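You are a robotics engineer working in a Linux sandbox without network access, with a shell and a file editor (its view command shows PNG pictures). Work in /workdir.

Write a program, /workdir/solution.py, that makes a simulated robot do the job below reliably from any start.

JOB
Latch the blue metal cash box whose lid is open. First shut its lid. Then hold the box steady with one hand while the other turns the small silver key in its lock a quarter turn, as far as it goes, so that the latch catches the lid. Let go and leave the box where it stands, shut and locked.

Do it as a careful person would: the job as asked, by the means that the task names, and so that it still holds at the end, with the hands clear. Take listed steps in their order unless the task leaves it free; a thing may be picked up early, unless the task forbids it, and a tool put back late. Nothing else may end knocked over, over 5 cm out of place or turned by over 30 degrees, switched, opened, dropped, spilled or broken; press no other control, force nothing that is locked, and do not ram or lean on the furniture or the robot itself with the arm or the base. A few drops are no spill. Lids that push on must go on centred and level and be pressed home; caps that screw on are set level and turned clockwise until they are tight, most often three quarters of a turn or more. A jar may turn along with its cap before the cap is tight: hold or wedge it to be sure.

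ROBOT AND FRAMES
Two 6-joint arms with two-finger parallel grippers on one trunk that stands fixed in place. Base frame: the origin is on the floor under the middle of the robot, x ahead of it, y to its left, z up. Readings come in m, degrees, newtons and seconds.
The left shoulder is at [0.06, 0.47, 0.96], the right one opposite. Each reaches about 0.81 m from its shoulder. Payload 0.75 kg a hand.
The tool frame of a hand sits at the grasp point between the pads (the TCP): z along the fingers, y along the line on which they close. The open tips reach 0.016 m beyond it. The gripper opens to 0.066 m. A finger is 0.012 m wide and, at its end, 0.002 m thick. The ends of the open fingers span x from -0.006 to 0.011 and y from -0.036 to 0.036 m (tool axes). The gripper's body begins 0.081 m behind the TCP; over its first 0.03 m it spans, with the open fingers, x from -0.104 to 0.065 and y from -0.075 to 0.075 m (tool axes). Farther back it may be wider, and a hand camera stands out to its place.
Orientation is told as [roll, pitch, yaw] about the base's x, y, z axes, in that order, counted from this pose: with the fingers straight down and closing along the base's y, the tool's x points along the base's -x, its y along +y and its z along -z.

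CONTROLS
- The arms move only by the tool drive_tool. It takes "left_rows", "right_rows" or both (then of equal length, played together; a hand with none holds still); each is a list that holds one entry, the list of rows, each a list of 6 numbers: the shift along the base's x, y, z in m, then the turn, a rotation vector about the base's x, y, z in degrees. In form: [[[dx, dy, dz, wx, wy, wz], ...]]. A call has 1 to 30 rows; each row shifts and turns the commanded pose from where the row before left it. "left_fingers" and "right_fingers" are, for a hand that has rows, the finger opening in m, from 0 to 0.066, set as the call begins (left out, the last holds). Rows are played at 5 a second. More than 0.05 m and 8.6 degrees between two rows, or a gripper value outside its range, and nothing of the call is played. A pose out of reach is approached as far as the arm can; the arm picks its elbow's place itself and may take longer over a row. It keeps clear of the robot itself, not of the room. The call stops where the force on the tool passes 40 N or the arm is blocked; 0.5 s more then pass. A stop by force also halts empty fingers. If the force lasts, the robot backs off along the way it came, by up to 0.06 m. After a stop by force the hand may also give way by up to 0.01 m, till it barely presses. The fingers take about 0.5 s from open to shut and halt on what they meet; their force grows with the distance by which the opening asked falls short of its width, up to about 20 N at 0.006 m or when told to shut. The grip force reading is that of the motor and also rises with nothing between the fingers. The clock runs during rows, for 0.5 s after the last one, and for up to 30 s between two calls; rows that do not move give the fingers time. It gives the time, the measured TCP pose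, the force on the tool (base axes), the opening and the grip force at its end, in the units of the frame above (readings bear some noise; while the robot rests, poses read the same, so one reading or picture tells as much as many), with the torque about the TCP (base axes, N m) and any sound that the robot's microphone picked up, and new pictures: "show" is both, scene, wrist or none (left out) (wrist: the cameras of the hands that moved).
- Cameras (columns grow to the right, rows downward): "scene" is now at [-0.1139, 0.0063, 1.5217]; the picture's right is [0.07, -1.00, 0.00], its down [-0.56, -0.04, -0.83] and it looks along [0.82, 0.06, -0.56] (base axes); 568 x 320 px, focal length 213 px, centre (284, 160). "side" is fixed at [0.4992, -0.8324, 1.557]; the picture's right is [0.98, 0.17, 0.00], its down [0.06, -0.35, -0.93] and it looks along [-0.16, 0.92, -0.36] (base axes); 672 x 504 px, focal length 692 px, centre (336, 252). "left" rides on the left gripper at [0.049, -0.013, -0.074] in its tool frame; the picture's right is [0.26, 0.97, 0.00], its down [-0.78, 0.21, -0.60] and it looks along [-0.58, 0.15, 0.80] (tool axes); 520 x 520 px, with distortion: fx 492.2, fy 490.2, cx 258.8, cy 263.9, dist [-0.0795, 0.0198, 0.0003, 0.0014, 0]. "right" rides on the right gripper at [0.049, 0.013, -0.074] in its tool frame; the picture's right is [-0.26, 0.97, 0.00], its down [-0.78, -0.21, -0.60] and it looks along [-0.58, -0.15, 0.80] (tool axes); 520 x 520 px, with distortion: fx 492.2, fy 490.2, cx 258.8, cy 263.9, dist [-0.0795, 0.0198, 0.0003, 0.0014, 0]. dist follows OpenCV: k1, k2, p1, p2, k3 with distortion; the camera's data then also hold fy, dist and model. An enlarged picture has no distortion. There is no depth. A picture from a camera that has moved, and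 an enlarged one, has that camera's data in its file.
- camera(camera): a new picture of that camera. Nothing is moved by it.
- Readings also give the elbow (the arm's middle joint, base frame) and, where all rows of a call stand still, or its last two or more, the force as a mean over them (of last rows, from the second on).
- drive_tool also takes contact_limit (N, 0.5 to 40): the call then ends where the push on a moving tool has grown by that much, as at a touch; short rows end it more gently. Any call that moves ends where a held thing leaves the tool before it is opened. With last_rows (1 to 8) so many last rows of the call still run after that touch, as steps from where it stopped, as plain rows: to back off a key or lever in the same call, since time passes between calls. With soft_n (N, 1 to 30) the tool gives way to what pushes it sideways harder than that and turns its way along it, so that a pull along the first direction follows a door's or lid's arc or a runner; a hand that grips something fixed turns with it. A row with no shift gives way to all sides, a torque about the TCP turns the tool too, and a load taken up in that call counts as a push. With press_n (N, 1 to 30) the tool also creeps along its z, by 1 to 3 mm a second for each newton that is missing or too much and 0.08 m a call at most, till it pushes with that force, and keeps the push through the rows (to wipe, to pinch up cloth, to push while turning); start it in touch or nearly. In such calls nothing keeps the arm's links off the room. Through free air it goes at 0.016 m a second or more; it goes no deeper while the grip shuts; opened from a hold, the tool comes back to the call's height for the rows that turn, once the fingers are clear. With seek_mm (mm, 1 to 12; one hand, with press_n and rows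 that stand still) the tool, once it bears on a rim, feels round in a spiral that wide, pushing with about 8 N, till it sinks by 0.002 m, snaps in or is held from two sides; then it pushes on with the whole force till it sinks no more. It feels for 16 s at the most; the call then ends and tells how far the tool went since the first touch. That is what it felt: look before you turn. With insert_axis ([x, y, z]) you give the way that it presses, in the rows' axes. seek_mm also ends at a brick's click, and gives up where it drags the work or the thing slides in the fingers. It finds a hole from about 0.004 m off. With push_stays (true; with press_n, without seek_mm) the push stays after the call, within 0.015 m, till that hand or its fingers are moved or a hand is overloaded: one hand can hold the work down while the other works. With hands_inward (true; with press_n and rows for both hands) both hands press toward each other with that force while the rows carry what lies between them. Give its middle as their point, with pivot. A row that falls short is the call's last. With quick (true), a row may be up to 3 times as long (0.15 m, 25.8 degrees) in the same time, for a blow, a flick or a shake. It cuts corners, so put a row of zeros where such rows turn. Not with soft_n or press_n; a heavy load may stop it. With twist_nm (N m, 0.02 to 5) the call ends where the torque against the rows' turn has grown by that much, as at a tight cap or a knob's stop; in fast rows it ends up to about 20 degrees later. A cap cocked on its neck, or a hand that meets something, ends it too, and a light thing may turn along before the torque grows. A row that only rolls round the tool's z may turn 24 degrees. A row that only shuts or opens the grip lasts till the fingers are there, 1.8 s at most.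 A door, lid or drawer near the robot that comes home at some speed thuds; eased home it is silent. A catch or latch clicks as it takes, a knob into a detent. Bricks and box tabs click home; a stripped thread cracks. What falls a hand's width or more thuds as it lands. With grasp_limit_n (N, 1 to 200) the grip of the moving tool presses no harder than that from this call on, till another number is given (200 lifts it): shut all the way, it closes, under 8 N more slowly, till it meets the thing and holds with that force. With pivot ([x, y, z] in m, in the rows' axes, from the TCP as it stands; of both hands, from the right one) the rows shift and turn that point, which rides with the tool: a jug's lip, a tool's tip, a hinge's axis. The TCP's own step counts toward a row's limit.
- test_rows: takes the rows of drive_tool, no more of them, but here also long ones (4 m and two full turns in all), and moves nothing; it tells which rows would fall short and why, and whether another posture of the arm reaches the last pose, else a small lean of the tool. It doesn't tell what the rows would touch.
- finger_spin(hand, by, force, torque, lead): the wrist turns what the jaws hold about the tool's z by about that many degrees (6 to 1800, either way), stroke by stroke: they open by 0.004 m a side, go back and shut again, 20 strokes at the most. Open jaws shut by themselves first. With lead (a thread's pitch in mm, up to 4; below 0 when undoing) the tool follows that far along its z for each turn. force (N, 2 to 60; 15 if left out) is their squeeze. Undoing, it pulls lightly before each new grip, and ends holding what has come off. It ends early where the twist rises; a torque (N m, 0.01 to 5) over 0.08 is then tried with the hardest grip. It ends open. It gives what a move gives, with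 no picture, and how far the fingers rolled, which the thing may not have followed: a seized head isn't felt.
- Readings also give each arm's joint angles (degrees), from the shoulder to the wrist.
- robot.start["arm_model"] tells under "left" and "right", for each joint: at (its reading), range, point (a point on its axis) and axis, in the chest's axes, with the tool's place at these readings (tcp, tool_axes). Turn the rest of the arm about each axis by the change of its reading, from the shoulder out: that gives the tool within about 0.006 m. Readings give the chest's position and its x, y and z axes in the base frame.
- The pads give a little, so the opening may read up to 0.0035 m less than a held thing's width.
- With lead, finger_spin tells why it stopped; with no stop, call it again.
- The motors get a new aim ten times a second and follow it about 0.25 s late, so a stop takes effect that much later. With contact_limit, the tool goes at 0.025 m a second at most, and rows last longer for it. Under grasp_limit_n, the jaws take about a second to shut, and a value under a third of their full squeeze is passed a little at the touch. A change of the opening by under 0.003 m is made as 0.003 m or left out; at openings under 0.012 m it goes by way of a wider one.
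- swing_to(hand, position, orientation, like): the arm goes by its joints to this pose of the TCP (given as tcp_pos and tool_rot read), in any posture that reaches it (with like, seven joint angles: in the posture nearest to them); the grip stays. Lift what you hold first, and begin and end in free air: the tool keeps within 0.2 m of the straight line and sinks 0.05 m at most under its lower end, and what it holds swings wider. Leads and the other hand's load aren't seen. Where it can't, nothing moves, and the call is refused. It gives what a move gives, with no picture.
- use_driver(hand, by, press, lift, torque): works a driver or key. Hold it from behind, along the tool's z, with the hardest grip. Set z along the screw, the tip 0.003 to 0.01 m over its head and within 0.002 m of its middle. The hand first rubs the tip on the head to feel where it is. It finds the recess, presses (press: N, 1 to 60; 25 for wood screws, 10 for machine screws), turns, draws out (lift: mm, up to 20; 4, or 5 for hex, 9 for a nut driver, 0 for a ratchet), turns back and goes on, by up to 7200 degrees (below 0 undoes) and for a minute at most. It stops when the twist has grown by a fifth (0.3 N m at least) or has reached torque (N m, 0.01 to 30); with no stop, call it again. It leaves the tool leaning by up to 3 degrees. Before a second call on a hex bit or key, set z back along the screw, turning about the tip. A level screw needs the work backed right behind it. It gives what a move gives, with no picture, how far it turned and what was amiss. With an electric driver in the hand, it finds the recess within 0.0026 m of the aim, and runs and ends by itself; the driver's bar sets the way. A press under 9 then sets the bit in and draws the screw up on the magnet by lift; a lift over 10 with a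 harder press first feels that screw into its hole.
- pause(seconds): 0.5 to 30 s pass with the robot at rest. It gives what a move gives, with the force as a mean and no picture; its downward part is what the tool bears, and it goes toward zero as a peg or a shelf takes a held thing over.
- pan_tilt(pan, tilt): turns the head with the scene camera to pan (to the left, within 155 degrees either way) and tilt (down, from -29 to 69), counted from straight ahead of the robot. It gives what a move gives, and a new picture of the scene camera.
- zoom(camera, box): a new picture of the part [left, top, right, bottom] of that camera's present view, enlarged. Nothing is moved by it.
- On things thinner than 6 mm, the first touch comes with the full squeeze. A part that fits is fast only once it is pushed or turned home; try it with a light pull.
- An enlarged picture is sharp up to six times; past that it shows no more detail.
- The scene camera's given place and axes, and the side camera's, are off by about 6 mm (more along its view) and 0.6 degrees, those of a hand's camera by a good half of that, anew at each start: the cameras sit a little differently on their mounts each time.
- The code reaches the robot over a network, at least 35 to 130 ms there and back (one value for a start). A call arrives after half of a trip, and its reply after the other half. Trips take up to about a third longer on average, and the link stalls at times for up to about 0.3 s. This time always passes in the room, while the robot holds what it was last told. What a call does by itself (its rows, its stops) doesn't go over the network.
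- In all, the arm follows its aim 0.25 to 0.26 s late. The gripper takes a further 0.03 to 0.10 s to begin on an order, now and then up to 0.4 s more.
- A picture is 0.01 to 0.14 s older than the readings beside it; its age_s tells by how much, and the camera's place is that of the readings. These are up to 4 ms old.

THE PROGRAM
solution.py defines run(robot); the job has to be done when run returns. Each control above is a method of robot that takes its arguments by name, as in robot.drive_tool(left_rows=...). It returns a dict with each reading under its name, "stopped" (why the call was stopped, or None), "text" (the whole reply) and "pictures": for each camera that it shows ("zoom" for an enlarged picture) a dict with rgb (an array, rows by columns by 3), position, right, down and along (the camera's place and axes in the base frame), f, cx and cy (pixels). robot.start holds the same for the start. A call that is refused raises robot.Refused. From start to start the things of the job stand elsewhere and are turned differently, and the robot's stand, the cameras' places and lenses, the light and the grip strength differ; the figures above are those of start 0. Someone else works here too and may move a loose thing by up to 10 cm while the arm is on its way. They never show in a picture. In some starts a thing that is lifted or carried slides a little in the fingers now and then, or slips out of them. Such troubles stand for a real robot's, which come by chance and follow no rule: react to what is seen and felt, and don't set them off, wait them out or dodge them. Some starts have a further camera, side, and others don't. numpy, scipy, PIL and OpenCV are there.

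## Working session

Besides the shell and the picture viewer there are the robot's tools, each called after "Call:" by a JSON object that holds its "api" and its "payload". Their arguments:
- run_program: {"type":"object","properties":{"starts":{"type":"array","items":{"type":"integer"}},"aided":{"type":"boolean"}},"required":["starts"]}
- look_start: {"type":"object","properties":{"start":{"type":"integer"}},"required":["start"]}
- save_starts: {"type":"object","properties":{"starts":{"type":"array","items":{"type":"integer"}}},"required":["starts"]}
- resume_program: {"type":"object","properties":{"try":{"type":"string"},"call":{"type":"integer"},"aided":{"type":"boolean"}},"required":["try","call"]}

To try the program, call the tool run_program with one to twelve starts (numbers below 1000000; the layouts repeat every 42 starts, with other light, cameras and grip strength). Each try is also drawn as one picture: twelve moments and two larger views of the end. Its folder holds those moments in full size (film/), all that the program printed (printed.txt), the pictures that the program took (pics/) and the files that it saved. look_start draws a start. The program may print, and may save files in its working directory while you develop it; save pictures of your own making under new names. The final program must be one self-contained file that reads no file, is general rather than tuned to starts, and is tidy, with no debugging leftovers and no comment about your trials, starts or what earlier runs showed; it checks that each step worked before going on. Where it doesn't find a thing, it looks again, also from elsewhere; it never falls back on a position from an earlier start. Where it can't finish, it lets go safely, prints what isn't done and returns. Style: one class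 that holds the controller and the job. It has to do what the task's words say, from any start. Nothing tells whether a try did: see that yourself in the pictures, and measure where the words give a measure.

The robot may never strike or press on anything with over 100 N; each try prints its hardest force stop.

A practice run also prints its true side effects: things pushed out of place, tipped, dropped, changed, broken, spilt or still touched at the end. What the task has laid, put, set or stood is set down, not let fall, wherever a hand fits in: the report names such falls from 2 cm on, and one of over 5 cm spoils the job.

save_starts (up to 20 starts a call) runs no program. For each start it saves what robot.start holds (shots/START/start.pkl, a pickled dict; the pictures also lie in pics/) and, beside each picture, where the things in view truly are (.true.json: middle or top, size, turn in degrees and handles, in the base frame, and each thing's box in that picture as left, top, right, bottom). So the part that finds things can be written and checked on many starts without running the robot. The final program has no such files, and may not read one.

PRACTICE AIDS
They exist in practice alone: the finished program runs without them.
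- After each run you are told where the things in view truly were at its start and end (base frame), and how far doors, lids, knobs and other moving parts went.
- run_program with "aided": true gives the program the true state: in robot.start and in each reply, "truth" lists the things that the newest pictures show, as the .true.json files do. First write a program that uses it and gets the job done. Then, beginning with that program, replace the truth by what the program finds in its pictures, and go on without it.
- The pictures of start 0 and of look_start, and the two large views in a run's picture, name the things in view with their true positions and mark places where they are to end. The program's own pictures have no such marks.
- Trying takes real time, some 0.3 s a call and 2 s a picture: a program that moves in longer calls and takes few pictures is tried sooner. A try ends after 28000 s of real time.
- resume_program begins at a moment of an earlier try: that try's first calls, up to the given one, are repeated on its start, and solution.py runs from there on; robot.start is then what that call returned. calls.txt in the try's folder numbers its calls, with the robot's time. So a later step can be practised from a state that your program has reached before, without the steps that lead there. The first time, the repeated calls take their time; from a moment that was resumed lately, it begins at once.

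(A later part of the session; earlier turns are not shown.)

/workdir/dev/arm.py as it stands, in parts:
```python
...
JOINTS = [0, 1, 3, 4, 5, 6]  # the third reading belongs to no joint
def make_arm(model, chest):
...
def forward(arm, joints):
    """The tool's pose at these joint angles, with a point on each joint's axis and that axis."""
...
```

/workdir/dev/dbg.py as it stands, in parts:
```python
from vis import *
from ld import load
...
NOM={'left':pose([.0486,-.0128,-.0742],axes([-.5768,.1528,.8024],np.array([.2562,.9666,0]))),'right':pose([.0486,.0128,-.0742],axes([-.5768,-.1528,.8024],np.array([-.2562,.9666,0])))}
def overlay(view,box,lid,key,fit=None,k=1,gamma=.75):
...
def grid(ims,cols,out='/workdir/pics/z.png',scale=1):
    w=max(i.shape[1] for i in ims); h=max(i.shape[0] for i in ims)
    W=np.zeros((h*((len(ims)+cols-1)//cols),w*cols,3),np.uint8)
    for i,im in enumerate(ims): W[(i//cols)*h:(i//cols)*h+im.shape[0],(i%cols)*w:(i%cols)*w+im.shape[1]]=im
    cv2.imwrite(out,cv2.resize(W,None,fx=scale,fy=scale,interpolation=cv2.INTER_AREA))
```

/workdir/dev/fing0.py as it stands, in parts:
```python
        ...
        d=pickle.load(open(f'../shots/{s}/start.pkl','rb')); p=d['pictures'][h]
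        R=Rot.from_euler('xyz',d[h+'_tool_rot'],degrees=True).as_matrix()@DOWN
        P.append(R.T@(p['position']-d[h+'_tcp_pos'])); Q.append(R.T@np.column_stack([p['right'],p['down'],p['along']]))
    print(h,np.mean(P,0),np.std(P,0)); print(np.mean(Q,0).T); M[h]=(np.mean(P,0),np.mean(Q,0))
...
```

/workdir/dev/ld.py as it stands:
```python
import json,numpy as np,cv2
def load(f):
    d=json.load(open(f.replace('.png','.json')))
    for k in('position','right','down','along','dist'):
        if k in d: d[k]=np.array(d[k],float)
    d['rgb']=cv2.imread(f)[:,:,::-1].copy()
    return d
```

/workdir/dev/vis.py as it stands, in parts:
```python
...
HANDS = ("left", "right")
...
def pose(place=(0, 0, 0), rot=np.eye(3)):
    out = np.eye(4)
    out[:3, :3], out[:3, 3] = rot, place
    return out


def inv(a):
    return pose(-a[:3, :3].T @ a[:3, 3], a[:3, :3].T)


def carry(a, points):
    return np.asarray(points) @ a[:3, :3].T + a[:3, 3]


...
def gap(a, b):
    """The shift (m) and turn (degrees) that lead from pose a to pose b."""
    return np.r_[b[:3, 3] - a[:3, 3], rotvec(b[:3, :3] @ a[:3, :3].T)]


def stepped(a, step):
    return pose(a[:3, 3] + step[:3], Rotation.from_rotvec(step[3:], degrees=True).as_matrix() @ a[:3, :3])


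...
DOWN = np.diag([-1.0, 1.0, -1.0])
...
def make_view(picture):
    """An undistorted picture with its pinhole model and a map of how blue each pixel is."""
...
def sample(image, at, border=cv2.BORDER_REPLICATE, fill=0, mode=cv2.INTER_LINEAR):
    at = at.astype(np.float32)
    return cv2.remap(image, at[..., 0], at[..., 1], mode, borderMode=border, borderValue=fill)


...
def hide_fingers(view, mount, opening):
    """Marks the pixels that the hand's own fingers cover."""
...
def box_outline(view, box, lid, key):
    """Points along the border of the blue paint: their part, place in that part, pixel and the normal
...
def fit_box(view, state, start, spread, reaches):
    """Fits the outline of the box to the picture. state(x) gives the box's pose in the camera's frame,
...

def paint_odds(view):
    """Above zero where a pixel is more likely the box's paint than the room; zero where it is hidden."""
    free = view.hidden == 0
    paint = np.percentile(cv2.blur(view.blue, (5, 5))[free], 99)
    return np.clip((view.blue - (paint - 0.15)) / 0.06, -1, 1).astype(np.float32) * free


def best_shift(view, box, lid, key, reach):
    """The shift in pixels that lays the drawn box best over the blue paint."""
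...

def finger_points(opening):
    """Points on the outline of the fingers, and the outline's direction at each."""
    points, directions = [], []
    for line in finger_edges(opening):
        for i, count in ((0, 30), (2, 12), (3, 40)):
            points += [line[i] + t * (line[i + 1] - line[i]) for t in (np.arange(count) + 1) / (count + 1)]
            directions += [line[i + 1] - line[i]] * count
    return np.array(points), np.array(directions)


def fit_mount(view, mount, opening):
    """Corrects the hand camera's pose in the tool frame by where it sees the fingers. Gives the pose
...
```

Call:
{"api": "run_program", "payload": {"starts": [0,7,2], "aided": true}}

```text
start 0: the program ran to its end; ended at 163 s after 109 calls; force stops 0; side effects: none; picture: runs/007_start0/film.png
truly, at the start (base frame, m): cash box lid middle [0.574, 0.106, 1.092], turned to 105.0 degrees (shut 0.0, open 105.0); cash box middle [0.46, 0.107, 0.994], turned -90.0 degrees; cash box key middle [0.376, 0.111, 0.994], turned to 90.0 degrees (shut 0.0, open 90.0)
truly, at the end (base frame, m): cash box lid middle [0.574, 0.106, 1.092], turned to 105.0 degrees (shut 0.0, open 105.0); cash box middle [0.46, 0.107, 0.994], turned -90.0 degrees; cash box key middle [0.376, 0.111, 0.994], turned to 90.0 degrees (shut 0.0, open 90.0)
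truly, parts that move: cash box lid turns from 0 (shut) to 105 (open) degrees: 105 at the start, 105 to 105 on the way, 105 at the end; cash box key turns from 0 (shut) to 90 (open) degrees: 90 at the start, 90 to 90 on the way, 90 at the end; pen button slides from 0 (shut) to 7 (open) mm: -0 at the start, -0 to -0 on the way, -0 at the end; hang flap turns from 0 (shut) to 150 (open) degrees: -1.8 at the start, -1.8 to -1.8 on the way, -1.8 at the end

start 7: the program ran to its end; ended at 185 s after 126 calls; force stops 0; side effects: none; picture: runs/007_start7/film.png
truly, at the start (base frame, m): cash box lid middle [0.52, -0.051, 1.092], turned to 105.0 degrees (shut 0.0, open 105.0); cash box middle [0.406, -0.05, 0.994], turned -90.0 degrees; cash box key middle [0.322, -0.046, 0.994], turned to 90.0 degrees (shut 0.0, open 90.0); sponge middle [0.45, 0.73, 0.936]
truly, at the end (base frame, m): cash box lid middle [0.52, -0.051, 1.092], turned to 105.0 degrees (shut 0.0, open 105.0); cash box middle [0.406, -0.05, 0.994], turned -90.0 degrees; cash box key middle [0.322, -0.046, 0.994], turned to 90.0 degrees (shut 0.0, open 90.0)
truly, parts that move: cash box lid turns from 0 (shut) to 105 (open) degrees: 105 at the start, 105 to 105 on the way, 105 at the end; cash box key turns from 0 (shut) to 90 (open) degrees: 90 at the start, 90 to 90 on the way, 90 at the end; pen button slides from 0 (shut) to 7 (open) mm: -0 at the start, -0 to -0 on the way, -0 at the end

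start 2: the program crashed; ended at 97 s after 66 calls; force stops 0; side effects: none; picture: runs/007_start2/film.png
truly, at the start (base frame, m): cash box lid middle [0.657, -0.084, 1.092], turned to 105.0 degrees (shut 0.0, open 105.0); cash box middle [0.578, -0.002, 0.994], turned -135.0 degrees; cash box key middle [0.521, 0.06, 0.994], turned to 90.0 degrees (shut 0.0, open 90.0); pen button middle [0.433, -0.661, 1.088], slid to -0.0 (shut 0.0, open 0.007); pen button middle [0.459, -0.645, 1.088], slid to -0.0 (shut 0.0, open 0.007); pen button middle [0.417, -0.677, 1.088], slid to -0.0 (shut 0.0, open 0.007); pen button middle [0.476, -0.631, 1.088], slid to -0.0 (shut 0.0, open 0.007); pen button middle [0.399, -0.688, 1.088], slid to -0.0 (shut 0.0, open 0.007); pen button middle [0.485, -0.623, 1.088], slid to -0.0 (shut 0.0, open 0.007); pen button middle [0.505, -0.604, 1.088], slid to -0.0 (shut 0.0, open 0.007); pocket clip middle [0.48, -0.625, 1.054], turned to -0.0 degrees (shut 0.0, open 7.0); pen button middle [0.387, -0.706, 1.088], slid to -0.0 (shut 0.0, open 0.007); pen button middle [0.496, -0.634, 1.088], slid to -0.0 (shut 0.0, open 0.007); pen button middle [0.452, -0.681, 1.088], slid to -0.0 (shut 0.0, open 0.007); pocket clip middle [0.512, -0.602, 1.055], turned to -0.0 degrees (shut 0.0, open 7.0); gel pen middle [0.435, -0.659, 1.013], turned -47.0 degrees
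truly, at the end (base frame, m): cash box lid middle [0.657, -0.084, 1.092], turned to 105.0 degrees (shut 0.0, open 105.0); cash box middle [0.578, -0.002, 0.994], turned -135.0 degrees; cash box key middle [0.521, 0.06, 0.994], turned to 90.0 degrees (shut 0.0, open 90.0); paper ream middle [0.592, -0.016, 0.944], turned -45.0 degrees
truly, parts that move: cash box lid turns from 0 (shut) to 105 (open) degrees: 105 at the start, 105 to 105 on the way, 105 at the end; cash box key turns from 0 (shut) to 90 (open) degrees: 90 at the start, 90 to 90 on the way, 90 at the end; pen button slides from 0 (shut) to 7 (open) mm: -0 at the start, -0 to -0 on the way, -0 at the end; pocket clip turns from 0 (shut) to 7 (open) degrees: -0 at the start, -0 to -0 on the way, -0 at the end; pocket clip turns from 0 (shut) to 7 (open) degrees: -0 at the start, -0 to -0 on the way, -0 at the end; pocket clip turns from 0 (shut) to 7 (open) degrees: -0 at the start, -0 to -0 on the way, -0 at the end; pocket clip turns from 0 (shut) to 7 (open) degrees: -0 at the start, -0 to -0 on the way, -0 at the end; hang flap turns from 0 (shut) to 150 (open) degrees: -1.8 at the start, -1.8 to -1.8 on the way, -1.8 at the end
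refused it found no way there; nothing moved
refused it found no way there; nothing moved
Traceback (most recent call last):
  File "solution.py", line 423, in run
    go(q1)
    ~~^^^^
  File "solution.py", line 403, in go
    r=robot.swing_to(hand=h,position=T[:3,3].tolist(),orientation=Rotation.from_matrix(T[:3,:3]@DOWN).as_euler('xyz',degrees=True).tolist(),like=np.insert(q,2,0).tolist())
Refused: it found no way there; nothing moved
```

```bash
cd /workdir/dev; ls ../runs/007_start0 ../runs/007_start2; ls ..; cat ../runs/007_start2/calls.txt | tail -4
cat > lib.py <<'E'
exec(open('/workdir/dev/vis.py').read()); exec(open('/workdir/dev/arm.py').read())
exec(open('/workdir/dev/dbg.py').read().replace('from vis import *',''))
import pickle,glob,time,sys,json
def read_tool(r,h): return pose(r[h+'_tcp_pos'],Rotation.from_euler('xyz',r[h+'_tool_rot'],degrees=True).as_matrix()@DOWN)
E
cat > t3.py <<'E'
from lib import *
out=[];ims=[]
for run in sys.argv[1:]:
    D=pickle.load(open(f'../runs/{run}/log.pkl','rb')); s=D['start']; M={}
    for h in HANDS:
        M[h],q=fit_mount(make_view(s['pictures'][h]),NOM[h],s[h+'_gripper_width']); print(h,M[h][:3,3]-NOM[h][:3,3],q)
    for e in D['log']:
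        h=e['h']; r=e['r']; v=make_view(r['pictures'][h]); hide_fingers(v,M[h],r[h+'_gripper_width']); tool=read_tool(r,h); B=e['B']
        st=lambda x:(inv(stepped(tool,x[:6])@M[h])@B,105,0)
        sh=best_shift(v,*st(np.zeros(6)),140); dep=st(np.zeros(6))[0][2,3]
        x0=np.r_[-(tool@M[h])[:3,:2]@(sh/v.f*dep),np.zeros(3)]
        f=fit_box(v,st,x0,[.015]*3+[4]*3,(30,30,24,16,12,8,6,4,3,3))
        q=np.array(r[h+'_joint angles'])[JOINTS]
        print(h,q,sh,(f.x[:3]*1000).round(1),f.x[3:6].round(1),round(f.match,2),len(f.agrees),(f.doubt*[1e3,1e3,1e3,1,1,1]).round(1))
        out.append(dict(run=run,h=h,q=q,qc=e['qc'],tool=tool,x=f.x,match=f.match,arm=make_arm(s['arm_model'][h],pose(s['chest position'])),cmd=e['cmd']))
        ims.append(overlay(v,*st(f.x),f))
pickle.dump(out,open('t3.pkl','wb')); grid(ims[::4],4,scale=.7)
E
python3 t3.py 007_start0 007_start7
```

```text
../runs/007_start0:
calls.txt
film
film.png
log.pkl
pics
printed.txt
solution.py

../runs/007_start2:
calls.txt
film
film.png
pics
printed.txt
solution.py
dev
pics
runs
shots
solution.py
start0
summ.py
60 91.6 s swing_to
61 93.5 s swing_to
62 95.2 s swing_to
63 96.3 s drive_tool
left [-0.0043  0.0013  0.0019] 1.0
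right [ 0.0031 -0.0002 -0.0023] 0.9916666666666667
left [ 26.6  12.8  42.2  33.2 100.4  74.3] [ 0 20] [-3.7  1.3 10.2] [-3.4  0.2 -1.8] 0.95 401 [3.1 1.5 0.7 0.3 0.6 0.3]
left [   8.5  -14.9   90.1 -153.2  -67.6   48.4] [-28 -36] [-5.6  4.4  5.4] [-3.2 -0.  -1.1] 0.95 277 [1.8 1.  1.3 0.2 0.3 0.2]
left [ -6.6   8.5  81.9  67.2 108.5  -4.1] [ 52 -12] [ 4.6 10.1 10.3] [-4.1 -1.9  0.5] 0.95 360 [1.3 0.7 1.4 0.2 0.3 0.2]
left [  33.3  -20.7   96.4   -6.    55.2 -110.8] [-20 -24] [-3.4  4.7  2.6] [-3.8 -0.1 -1.1] 0.97 316 [1.5 1.5 1.6 0.4 0.3 0.2]
left [   7.2  -18.7   96.4 -140.6  -57.     4.9] [-44 -12] [-6.2  3.1  8.2] [-3.1 -0.5 -0.8] 0.94 294 [1.9 1.6 1.8 0.3 0.3 0.2]
left [ 45.5  -1.   62.9 -20.5  86.6 -96.3] [ -4 -32] [-6.9  0.2  1. ] [-2.6  0.5 -1.7] 1.0 257 [2.8 3.1 2.1 0.6 0.5 0.4]
left [   8.     5.6   59.6 -126.6  -85.3  -65.2] [-28   8] [-9.1  4.9 14. ] [-2.9 -0.4 -1.7] 0.97 346 [2.2 2.2 1.3 0.4 0.4 0.2]
left [  18.9  -12.7   87.6 -140.6  -57.7  -49.5] [-28   0] [-7.2  5.8  8.4] [-3.3  0.1 -1.3] 1.0 326 [2.4 2.3 1.9 0.5 0.5 0.2]
left [ 42.5  -5.2  55.5 165.2 -83.3  35.4] [-12 -32] [-10.6   4.   -2.1] [-1.7  1.2 -2. ] 0.98 334 [2.5 3.2 2.1 0.5 0.4 0.3]
left [ -8.7  -3.7  82.9  47.1 104.8 -57.9] [ 20 -40] [0.8 6.9 8.3] [-3.6 -2.4 -0.1] 0.92 299 [1.9 0.9 1.7 0.2 0.3 0.3]
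left [ 79.7  -8.4  82.5 -37.9  99.2  17.3] [28 16] [-11.9  -2.3  -3.6] [-0.7  2.8 -0.8] 0.85 394 [1.  1.7 2.1 0.3 0.3 0.3]
left [ 68.1  18.2  39.3 131.5 -94.2  32.4] [  -4 -140] [-13.3  10.9  -7.5] [-1.5  1.6 -1.8] 0.95 352 [2.5 2.8 1.6 0.5 0.5 0.3]
right [  55.1   -8.1   99.3 -150.8  -27.3 -125.5] [-140  -76] [ 3.2  3.5 -2.3] [-0.8 -1.7  0.4] 0.81 412 [1.2 1.4 1.9 0.2 0.4 0.3]
right [56.6  0.5 87.9 -4.8 47.6 -6.7] [ 140 -140] [16.  -8.1 26.9] [ 5.3 -5.3 -4.3] 0.13 310 [9.1 3.7 9.1 1.4 1.7 1.4]
right [ 39.3 -17.4 121.1  70.1  38.8 -22.6] [-140  140] [ 3.3  0.  13.1] [-0.6 -3.2  2.1] 0.22 397 [11.8  3.   9.3  1.   1.3  1.5]
right [  32.3   16.9   62.4 -126.7  -53.3  -50.4] [ 140 -140] [-5.3  9.   0.4] [-3.  -0.2 -0.4] 0.35 330 [4.3 2.4 3.9 0.8 0.9 0.5]
right [ 90.4  20.5  79.9  97.5 -57.7   1.3] [-24  32] [-7.3 10.1  4.6] [ 0.6 -2.1  2.4] 0.9 388 [0.6 1.9 1.2 0.2 0.2 0.3]
right [62.8  3.3 77.5 -3.5 59.1 34.1] [-140   68] [ 3.1  0.1 -5.2] [-2.2 -1.5 -0.5] 0.82 492 [0.6 0.9 1.3 0.2 0.2 0.2]
right [69.9  2.7 70.8 -9.4 56.  97.3] [  8 -16] [3.5 0.1 1. ] [-2.2 -0.7 -0.5] 0.89 374 [1.6 2.1 2.5 0.3 0.5 0.3]
right [ 47.5  -1.1  73.8  13.4  42.1 158.4] [ 104 -112] [-39.8  -4.1  -5.6] [-2.7 13.5  6.7] 0.12 212 [ 8.6  8.4 10.4  1.9  2.2  1.5]
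right [ 30.9   3.2  93.4  80.6  35.8 114.3] [ 140 -120] [-2.9  7.4 -6.1] [-2.2  0.5  2. ] 0.78 291 [1.5 0.8 1.6 0.3 0.3 0.3]
right [ 59.1 -15.1 111.6 112.4 -24.  113. ] [ 140 -140] [-3.5  8.1  1.9] [-0.3 -2.4  2.1] 0.81 320 [1.9 1.1 1.9 0.3 0.4 0.3]
right [ 65.6  22.4  24.6  -3.8 103.3  36.5] [  24 -140] [ -0.4 -16.9   8.9] [-0.7 -6.3 -0.9] 0.5 341 [5.9 5.5 6.6 0.7 1.1 0.8]
right [ 74.5   4.3  80.2 127.  -40.8  18.3] [ 8 20] [0.4 7.1 6.1] [ 0.3 -1.7  1.9] 0.88 400 [1.5 1.8 2.2 0.4 0.4 0.2]
left [0.0025 0.0007 0.0028] 1.0
right [-0.0011 -0.0003  0.0032] 1.0
left [ 43.6 -12.3  87.1  -0.3  59.6 -94.5] [-16 -16] [-2.2  0.7  0.6] [ 0.6 -3.2 -2.7] 0.94 335 [1.8 1.  1.3 0.2 0.3 0.2]
left [ 21.   17.3  52.5  63.7  83.5 101.2] [-140  -40] [-16.7  -1.7  -0.4] [-0.1  1.  -3.1] 0.22 338 [8.  6.7 9.7 1.8 1.5 0.9]
left [  43.7  -13.3   92.6    1.8   43.7 -130.8] [-16  -4] [-3.8  1.9  0.7] [ 0.8 -3.5 -2.2] 0.92 342 [1.6 1.  1.6 0.3 0.3 0.2]
left [  30.     8.    48.6 -138.1  -77.8  -50.6] [ -4 -24] [-6.   1.9 -3.3] [ 2.5 -1.9 -2.5] 0.97 334 [2.9 2.1 1.7 0.4 0.5 0.3]
left [ 50.6  -3.5  78.8   6.2  44.5 166.8] [8 4] [-1.4 -1.4  3.4] [ 1.1 -3.4 -1.9] 0.98 332 [2.2 1.9 1.2 0.4 0.5 0.2]
left [ 15.6  -4.1 112.9 -89.3 -50.  -48.6] [-140 -140] [-8.  -1.7 -5.9] [ 0.7 -2.3 -3.2] 0.9 290 [1.1 0.7 1.4 0.2 0.3 0.2]
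left [ 60.2  17.2  33.5 -20.  103.9 -68.4] [  4 -12] [-2.2 -0.5  1.1] [ 0.1 -2.1 -3.4] 0.98 302 [2.2 1.6 1.5 0.4 0.4 0.2]
left [ 83.1  16.6  35.2 -21.3  92.  103.3] [24  0] [-9.7 -3.7  5.4] [ 0.8 -3.5 -2.6] 0.8 395 [2.3 3.1 3.5 0.4 0.6 0.3]
left [ 66.5   5.2  54.4 155.8 -69.2  17.3] [ 16 -24] [-3.3  4.3 -4.8] [ 3.7 -1.  -1.5] 0.93 336 [3.9 1.8 1.3 0.3 0.7 0.3]
left [  30.3    9.2   59.7 -139.6  -66.1  -25.4] [-140 -140] [-10.2   4.1  -5.7] [ 2.  -2.3 -2.6] 0.93 317 [2.2 1.3 1.3 0.3 0.4 0.2]
left [  46.6   -2.1   67.9 -154.4  -63.7  -72.9] [-20 -12] [-8.3  2.5 -5.2] [ 2.7 -2.5 -2.3] 0.92 364 [2.2 2.1 1.7 0.4 0.4 0.3]
left [ 95.6   5.9  90.4 -81.6  86.2 -61.8] [ -8 -20] [-7.1 -3.1  0.9] [ 2.7 -0.8 -2.8] 0.87 375 [1.2 2.3 2.3 0.3 0.4 0.3]
right [  2.5 -20.1 100.3  70.5  74.2  91.9] [140 -56] [-0.9 -4.   0.2] [1.3 1.2 1.1] 0.88 342 [2.3 1.3 1.5 0.3 0.4 0.2]
right [ 11.  -19.1 136.1 111.   62.   51.7] [140 -76] [-0.1 -3.4  3.6] [2.  0.4 1. ] 0.9 345 [1.2 0.6 1.1 0.2 0.3 0.2]
right [   4.3    2.    81.3 -136.8  -88.2   68. ] [-140 -140] [ 8.  23.1  1.3] [ 7.4 -1.   5.9] 0.28 224 [5.2 3.4 5.4 0.9 0.7 0.8]
right [  61.   -17.2   95.2  -36.1   57.  -106.1] [ 140 -140] [ 0.9 -7.4 -3.1] [ 1.8  0.6 -1.2] 0.94 348 [1.6 1.8 1.3 0.4 0.3 0.3]
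right [  25.9    7.1   46.    12.6   97.1 -118.7] [-136 -140] [-27.9  -3.    1.5] [0.3 7.1 5.5] 0.21 219 [10.4  5.8 10.2  1.7  1.6  1.2]
right [  4.6 -33.9 131.3  74.4  44.1 157.6] [12 -8] [ 0.7 -2.2  1.5] [1.8 0.8 0.7] 0.83 290 [1.5 0.9 1.4 0.2 0.3 0.2]
right [  13.4   -6.3   91.8 -115.6  -66.   -67.4] [ 140 -140] [ 4.  -3.7  3.3] [ 1.7 -0.  -1.2] 0.94 335 [2.  1.2 1.3 0.3 0.4 0.2]
right [ 69.  -28.8  98.7  -8.7  57.8  95.9] [12 -8] [ 2.1 -7.9  6.2] [ 0.3  2.7 -0.4] 0.79 382 [2.  2.4 2.6 0.3 0.5 0.3]
right [  90.    27.9   34.2  -68.9   99.9 -151.2] [ -4 -16] [-2.4 -5.4 -3.6] [ 1.4 -0.3 -1. ] 0.92 369 [2.2 2.9 2.3 0.4 0.5 0.3]
right [ 89.9 -29.8 104.9 -31.8  65.5  97.9] [16 -8] [ 2.  -9.2  7.6] [ 0.1  2.7 -0.9] 0.87 404 [1.2 2.2 2.4 0.3 0.4 0.3]
right [  26.5  -28.8   97.8 -143.1  -52.2  -44.4] [ 132 -100] [-39.    1.2 -26.3] [-1.2 14.9  6.6] 0.28 203 [9.3 6.4 7.1 1.2 1.9 0.8]
right [  7.3 -16.4 114.3  81.7  58.4 107.5] [ 140 -140] [-14.1  -3.3  -8.5] [3.3 2.  1.3] 0.44 264 [4.7 0.9 3.7 0.6 0.9 0.7]
```

```bash
cd /workdir/dev; cat > t4.py <<'E'
from lib import *
ims=[]
for run,idx in(('007_start0',(13,14,22)),('007_start7',(1,14,16))):
    D=pickle.load(open(f'../runs/{run}/log.pkl','rb'))
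    for i in idx:
        e=D['log'][i]; v=make_view(e['r']['pictures'][e['h']]); hide_fingers(v,NOM[e['h']],.066)
        ims+=[overlay(v,inv(v.camera)@e['B'],105,0),cv2.applyColorMap(np.clip(v.blue*255,0,255).astype(np.uint8),cv2.COLORMAP_TURBO)]
        print(np.percentile(v.blue[v.hidden==0],[10,50,80,90,99]))
grid(ims,4,scale=.75)
E
python3 t4.py
```

```text
[0.1099 0.2662 0.5291 0.5805 0.7216]
[0.0924 0.2284 0.45   0.5166 0.6972]
[0.1237 0.2898 0.561  0.5939 0.7214]
[0.1071 0.2796 0.5469 0.6102 0.7522]
[-0.157   0.1322  0.4621  0.5262  0.668 ]
[0.0169 0.1272 0.4757 0.5582 0.7519]
```

View /workdir/pics/z.png

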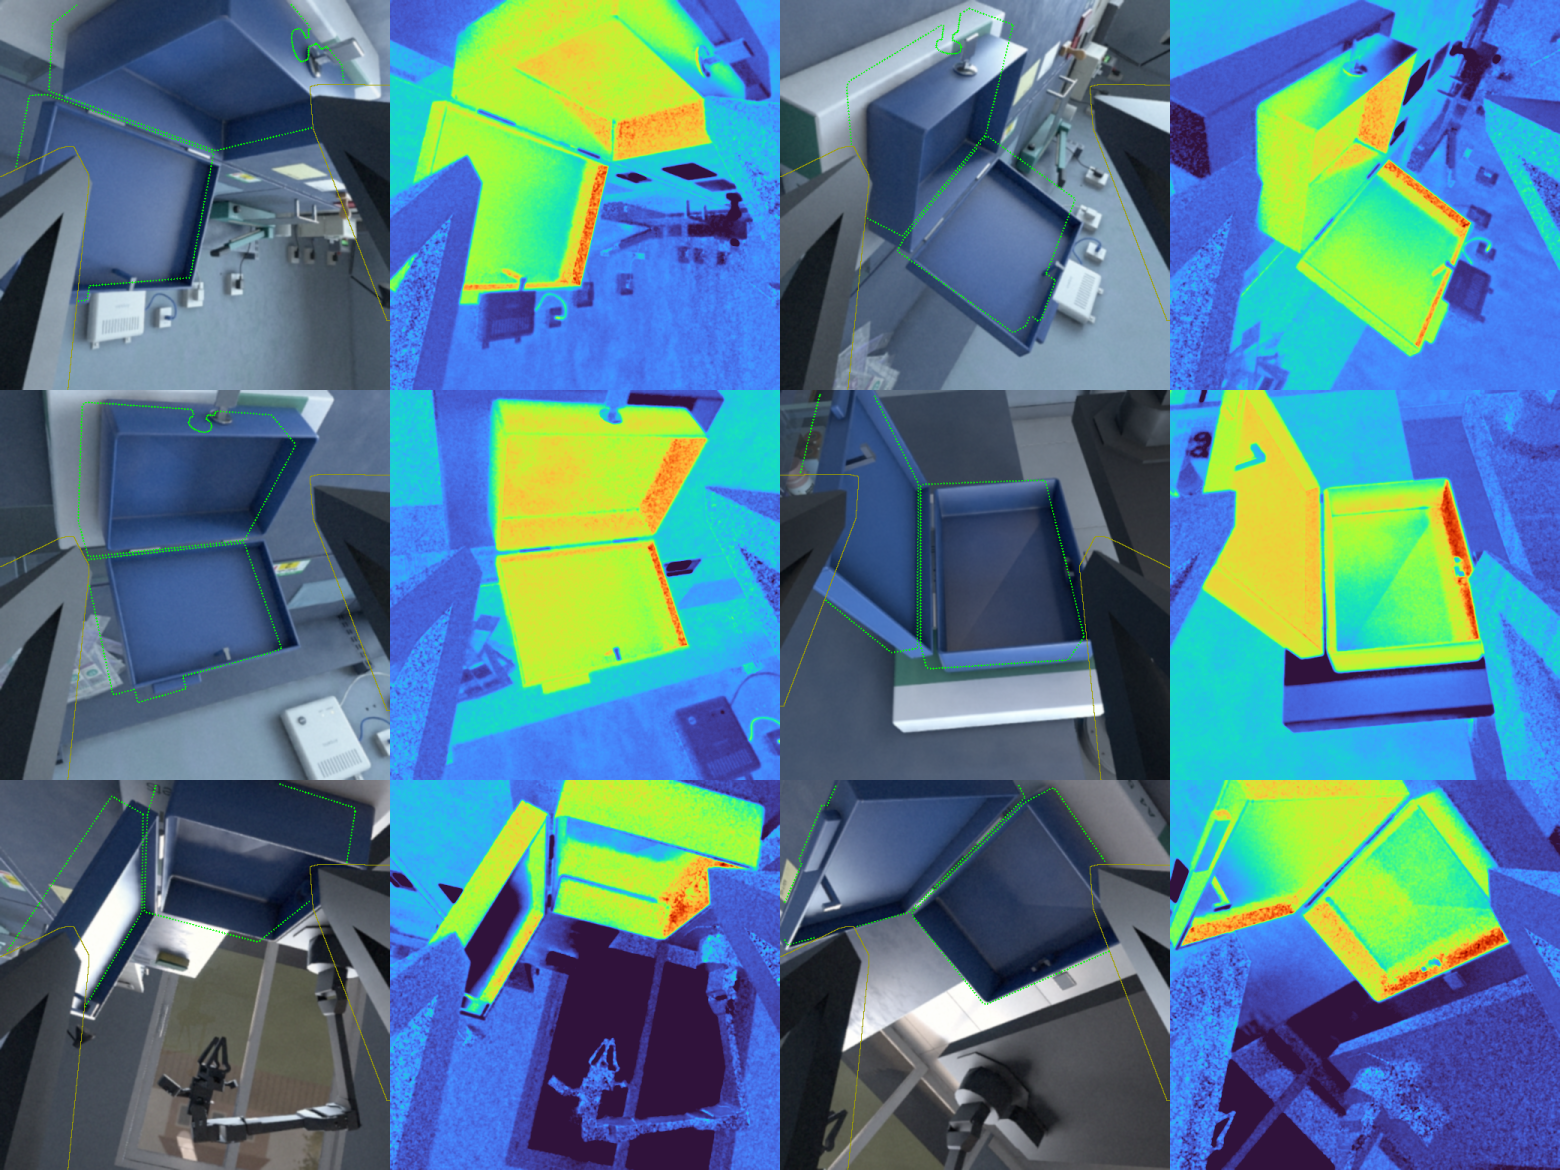

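```bash
cd /workdir/dev; python3 - <<'E'
s=open('vis.py').read()
a=s.index('def paint_odds'); b=s.index('def finger_points')
s=s[:a]+'''def likely_shifts(view, box, lid, key, reach, count):
    """The shifts in pixels that lay the drawn box's outline best on borders of blue paint."""
    small = 2
    size = (view.size + 2 * reach) // small
    wide = SimpleNamespace(f=view.f / small, centre=(view.centre + reach) / small, size=size,
                           hidden=np.zeros(size[::-1], np.uint8))
    outline = box_outline(wide, box, lid, key)
    if outline is None or not len(outline.at):
        return []
    free = cv2.dilate(view.hidden, np.ones((7, 7), np.uint8)) == 0
    smooth = cv2.GaussianBlur(np.maximum(view.blue, np.percentile(view.blue, 30)), (0, 0), 4)
    across, down = (cv2.Sobel(smooth, cv2.CV_32F, *order) / 8 * free for order in ((1, 0), (0, 1)))
    steps = np.arange(-reach, reach + 1, 4.0)
    shifts = np.stack(np.meshgrid(steps, steps), -1).reshape(-1, 2)
    at = outline.at * small - reach + shifts[:, None]
    drop = -(sample(across, at, cv2.BORDER_CONSTANT) * outline.normal[:, 0]
             + sample(down, at, cv2.BORDER_CONSTANT) * outline.normal[:, 1])
    score = np.clip(drop, -0.008, 0.016).sum(1) * np.exp(-0.3 * (shifts ** 2).sum(1) / reach ** 2)
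    found = []
    for _ in range(count):
        found.append(shifts[score.argmax()])
        score[np.linalg.norm(shifts - found[-1], axis=1) < 24] = -np.inf
    return found


'''+s[b:]
open('vis.py','w').write(s)
s=open('t3.py').read()
a=s.index("        sh=best_shift"); b=s.index("        q=np.array(r[h")
s=s[:a]+'''        dep=st(np.zeros(6))[0][2,3]; c=[]
        for i,sh in enumerate(likely_shifts(v,*st(np.zeros(6)),120,3)):
            x0=np.r_[-(tool@M[h])[:3,:2]@(sh/v.f*dep),np.zeros(3)]
            f=fit_box(v,st,x0,[.015]*3+[4]*3,(20,16,12,8,6,4,3,3))
            if f: c.append((f.match,i,sh,f))
        _,i,sh,f=max(c,key=lambda a:a[0]-.01*a[1]); sh=(i,sh)
'''+s[b:]
s=s.replace(",(f.doubt*[1e3,1e3,1e3,1,1,1]).round(1))",")").replace("print(h,q,sh,","(f.match<.8 or i>0) and print(h,q,sh,")
open('t3.py','w').write(s)
E
time python3 t3.py 007_start0 007_start7
cat > t5.py <<'E'
from lib import *
from scipy.optimize import least_squares
D=pickle.load(open('t3.pkl','rb'))
def grav(arm,q):
    T,P,A=forward(arm,q); ms=[(.8,(P[1]+P[2])/2,1),(.5,(P[2]+P[4])/2,2),(.3,P[4],3),(.7,carry(T,[0,0,-.12]),5)]
    return np.array([sum(np.cross(c-P[j],[0,0,-9.81*m])@A[j] for m,c,k in ms if k>=j) for j in range(6)])
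for run in sorted({d['run'] for d in D}):
  for h in HANDS:
    S=[d for d in D if d['run']==run and d['h']==h and d['match']>.7]; arm=S[0]['arm']
    sc=np.array([1e3,1e3,1e3,4,4,4])
    G=[grav(arm,d['q']) for d in S]
    for name in('const','off','off+grav','off+sign'):
        def res(p):
            o=[]
            for d,g in zip(S,G):
                if name=='const': o.append((p[:6]*[1e-3,1e-3,1e-3,1,1,1]-d['x'])*sc); continue
                dq=p[:6]+(p[6:]*g if name=='off+grav' else p[6:]*np.sign(g) if name=='off+sign' else 0)
                o.append((gap(forward(arm,d['q'])[0],forward(arm,d['q']+dq)[0])-d['x'])*sc)
            return np.r_[np.concatenate(o),p*.1]
        r=least_squares(res,np.zeros(12)); e=res(r.x)[:-12].reshape(-1,6)/[1,1,1,4,4,4]
        print(run,h,len(S),name,r.x.round(1),'rms',np.sqrt((e**2).mean(0)).round(1))
E
python3 t5.py
```

```text
left [-0.0043  0.0013  0.0019] 1.0
right [ 0.0031 -0.0002 -0.0023] 0.9916666666666667
left [ 79.7  -8.4  82.5 -37.9  99.2  17.3] (1, array([12.,  0.])) [-11.9  -2.3  -3.5] [-0.7  2.8 -0.8] 0.86 394
right [ 39.3 -17.4 121.1  70.1  38.8 -22.6] (0, array([12., 28.])) [-5.   0.2 -8. ] [-2.5 -0.1  2.5] 0.78 395
right [ 30.9   3.2  93.4  80.6  35.8 114.3] (0, array([  4., -24.])) [-2.9  7.5 -6.1] [-2.2  0.5  2. ] 0.78 291
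left [0.0025 0.0007 0.0028] 1.0
right [-0.0011 -0.0003  0.0032] 1.0
right [ 69.  -28.8  98.7  -8.7  57.8  95.9] (0, array([16., -4.])) [ 2.2 -7.9  6.3] [ 0.3  2.7 -0.4] 0.79 382
007_start0 left 12 const [-5.9  4.6  4.5 -2.8  0.1 -1.2  0.   0.   0.   0.   0.   0. ] rms [4.9 3.7 6.2 1.  1.4 0.7]
007_start0 left 12 off [-1.4 -1.1  0.7  3.7 -0.8 -1.2  0.   0.   0.   0.   0.   0. ] rms [4.8 4.5 2.2 0.6 0.6 0.6]
007_start0 left 12 off+grav [-1.4 -1.1  1.3  3.9 -0.8 -1.3  0.  -0.  -0.1  1.3 -0.5  0.3] rms [4.3 4.2 2.  0.6 0.8 0.6]
007_start0 left 12 off+sign [-1.4 -0.6  0.4  3.8 -0.8 -1.3 -0.  -0.6  0.4  0.3 -0.1  0.1] rms [4.5 4.3 2.  0.6 0.7 0.6]
007_start0 right 12 const [-0.1  3.4 -2.5 -1.4 -1.2  0.6  0.   0.   0.   0.   0.   0. ] rms [3.7 4.  4.6 1.1 0.8 1.5]
007_start0 right 12 off [ 0.7  0.6 -0.5 -2.8  1.1  0.8  0.   0.   0.   0.   0.   0. ] rms [1.9 1.5 2.2 0.3 0.5 0.4]
007_start0 right 12 off+grav [ 0.7  1.  -0.6 -2.7  1.1  0.8  0.  -0.1  0.  -0.1  0.1 -0.2] rms [1.8 1.7 2.  0.3 0.5 0.4]
007_start0 right 12 off+sign [ 0.7  0.3 -0.3 -2.7  1.1  0.8  0.   0.3 -0.3 -0.1  0.1 -0. ] rms [1.8 1.5 2.2 0.3 0.5 0.4]
007_start7 left 12 const [-5.2  0.6 -1.   1.4 -2.5 -2.3  0.   0.   0.   0.   0.   0. ] rms [3.3 2.6 3.6 1.2 0.9 0.9]
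007_start7 left 12 off [ 0.5 -0.7  1.  -0.6 -1.5 -3.2  0.   0.   0.   0.   0.   0. ] rms [2.9 2.3 1.7 0.5 0.4 0.2]
007_start7 left 12 off+grav [ 0.5 -0.5  1.1 -0.6 -1.5 -3.2 -0.  -0.1  0.   0.6 -0.4  1.4] rms [2.8 2.2 1.5 0.5 0.4 0.2]
007_start7 left 12 off+sign [ 0.5 -0.4  0.5 -0.6 -1.5 -3.1  0.  -0.4  0.5  0.2 -0.   0.2] rms [2.7 2.2 1.6 0.4 0.4 0.3]
007_start7 right 12 const [ 2.  -4.9  1.9  1.4  0.9 -0.2  0.   0.   0.   0.   0.   0. ] rms [3.5 2.3 3.1 0.7 1.  0.9]
007_start7 right 12 off [-0.5 -0.1 -0.3  0.5  1.   1.3  0.   0.   0.   0.   0.   0. ] rms [3.  3.1 3.7 0.5 0.7 0.8]
007_start7 right 12 off+grav [-0.5 -0.7 -3.1  0.5  1.   1.3  0.   0.2  0.8 -0.  -0.2  0.4] rms [3.1 2.8 3.3 0.5 0.7 0.8]
007_start7 right 12 off+sign [-0.5 -0.  -0.1  0.6  1.   1.3 -0.  -0.  -0.1  0.1 -0.1 -0. ] rms [3.1 3.1 3.6 0.5 0.7 0.8]
real	0m5.271s
user	0m5.455s
sys	0m0.427s
```

```bash
cd /workdir/dev; cat > t6.py <<'E'
from lib import *
exec(open('t5.py').read().split("D=pickle")[1].split('\n',1)[1].split('for run')[0])
D=pickle.load(open('t3.pkl','rb'))
for run in sorted({d['run'] for d in D}):
  for h in HANDS:
    S=[d for d in D if d['run']==run and d['h']==h]; arm=S[0]['arm']
    E=np.array([d['q']-d['qc'] for d in S]); G=np.array([grav(arm,d['q']) for d in S]); Q=np.array([arm.home]+[d['qc'] for d in S]); V=np.sign(np.diff(Q,axis=0))
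    print(run,h)
    for j in range(6):
        A=np.c_[G[:,j],V[:,j]]; c=np.linalg.lstsq(A,E[:,j],rcond=None)[0]
        print('  ',j,c.round(2),'rms',(E[:,j]-A@c).std().round(2),'| e',E[:,j].round(1), 'g',G[:,j].round(1) if j in(1,) else '')
E
python3 t6.py
```

```text
007_start0 left
   0 [ 0.   -0.15] rms 0.08 | e [-0.1  0.   0.2 -0.4  0.  -0.2  0.2 -0.2 -0.3  0.1 -0.1  0. ] g 
   1 [ 0.19 -0.85] rms 0.12 | e [-0.   1.5  0.2  1.3  0.  -0.   0.1  1.7 -0.2  0.   1.6  0.3] g [5.5 3.5 5.4 3.  3.2 4.5 5.2 3.8 3.8 4.3 3.9 6.1]
   2 [ 0.1  -0.34] rms 0.24 | e [ 0.9 -0.   0.5  0.3  0.4  0.9  0.6 -0.2  1.1  0.   0.6  0.4] g 
   3 [ 1.01 -0.17] rms 0.15 | e [-0.4 -0.2 -0.8  0.4  0.   0.2 -0.3  0.1  0.1 -0.1  0.3  0.1] g 
   4 [ 0.42 -0.21] rms 0.18 | e [ 0.2 -0.1 -0.3  0.1 -0.1 -0.1  0.1 -0.7  0.4 -0.3  0.4 -0. ] g 
   5 [-490.48   -0.06] rms 0.12 | e [ 0.1 -0.2  0.2 -0.1 -0.2  0.2 -0.2 -0.1 -0.4  0.2 -0.1  0. ] g 
007_start0 right
   0 [ 0.   -0.12] rms 0.06 | e [-0.1 -0.   0.1  0.1 -0.1  0.1 -0.1  0.2  0.2  0.  -0.1 -0.2] g 
   1 [ 0.18 -0.92] rms 0.2 | e [ 0.2  0.2  1.5  0.3  0.5  1.9  1.9  1.8  0.1  1.6 -0.4  2.1] g [4.5 5.2 3.3 6.7 6.9 5.4 5.3 5.  5.5 3.8 6.1 5.6]
   2 [ 0.14 -0.42] rms 0.32 | e [0.2 0.7 0.  0.8 0.1 0.8 0.9 0.3 0.3 0.3 1.8 0.1] g 
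   3 [ 0.04 -0.16] rms 0.29 | e [-0.2 -0.  -0.3  0.2  0.3  0.1  0.1 -0.3  0.  -1.   0.2 -0.3] g 
   4 [-0.31 -0.24] rms 0.19 | e [ 0.3 -0.2  0.3  0.1  0.  -0.4  0.1  0.2  0.1  0.2 -0.9  0.3] g 
   5 [-213.49   -0.13] rms 0.29 | e [ 0.4 -0.   0.1 -0.1 -0.1  0.   0.   0.1 -0.3  1.   0.2  0.4] g 
007_start7 left
   0 [ 0.   -0.14] rms 0.06 | e [-0.3  0.2 -0.1  0.1 -0.   0.2 -0.1 -0.1  0.2  0.2 -0.1 -0.1] g 
   1 [ 0.2 -0.9] rms 0.19 | e [0.1 0.2 1.8 0.2 2.  1.8 0.4 1.6 2.  0.2 2.1 0. ] g [3.8 6.3 3.9 5.3 4.8 4.5 5.8 5.9 5.2 5.8 4.7 5.4]
   2 [ 0.07 -0.29] rms 0.17 | e [ 0.7  0.7 -0.2  0.5  0.1  0.   0.3  0.1  0.2 -0.1 -0.3  0. ] g 
   3 [ 0.81 -0.18] rms 0.15 | e [-0.  -0.6 -0.2 -0.1 -0.6 -0.2 -0.   0.2 -0.4 -0.  -0.1  0.3] g 
   4 [ 0.4  -0.25] rms 0.2 | e [ 0.6 -0.1  0.7 -0.1 -0.4  0.4  0.2  0.2  0.3 -0.3 -0.4 -0.3] g 
   5 [-137.56   -0.12] rms 0.14 | e [-0.1 -0.   0.3 -0.1  0.2 -0.1 -0.  -0.1  0.4  0.2  0.3  0. ] g 
007_start7 right
   0 [ 0.   -0.09] rms 0.07 | e [-0.2 -0.1  0.1  0.1  0.1  0.1 -0.  -0.1 -0.1  0.   0.1  0.1] g 
   1 [ 0.21 -0.8 ] rms 0.13 | e [ 1.4 -0.   0.1  1.6  0.1  1.2  0.2  1.3  0.5  1.1 -0.1  0. ] g [2.9 2.8 5.  3.4 5.  1.8 4.4 2.2 6.9 2.1 2.2 3.4]
   2 [ 0.09 -0.3 ] rms 0.13 | e [ 0.1 -0.1  0.9  0.2  0.5 -0.   0.5 -0.1  0.4  0.1  0.7  0.1] g 
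   3 [ 0.82 -0.23] rms 0.17 | e [-0.6 -0.8  0.  -0.3 -0.3 -0.6 -0.5 -0.2  0.3  0.1  0.1 -0.7] g 
   4 [ 0.22 -0.09] rms 0.08 | e [ 0.2  0.   0.2  0.1  0.   0.1  0.1  0.   0.   0.1  0.2 -0.1] g 
   5 [305.14  -0.15] rms 0.16 | e [-0.1  0.5 -0.1  0.3  0.   0.2  0.5  0.   0.2 -0.2  0.2 -0.3] g 
```

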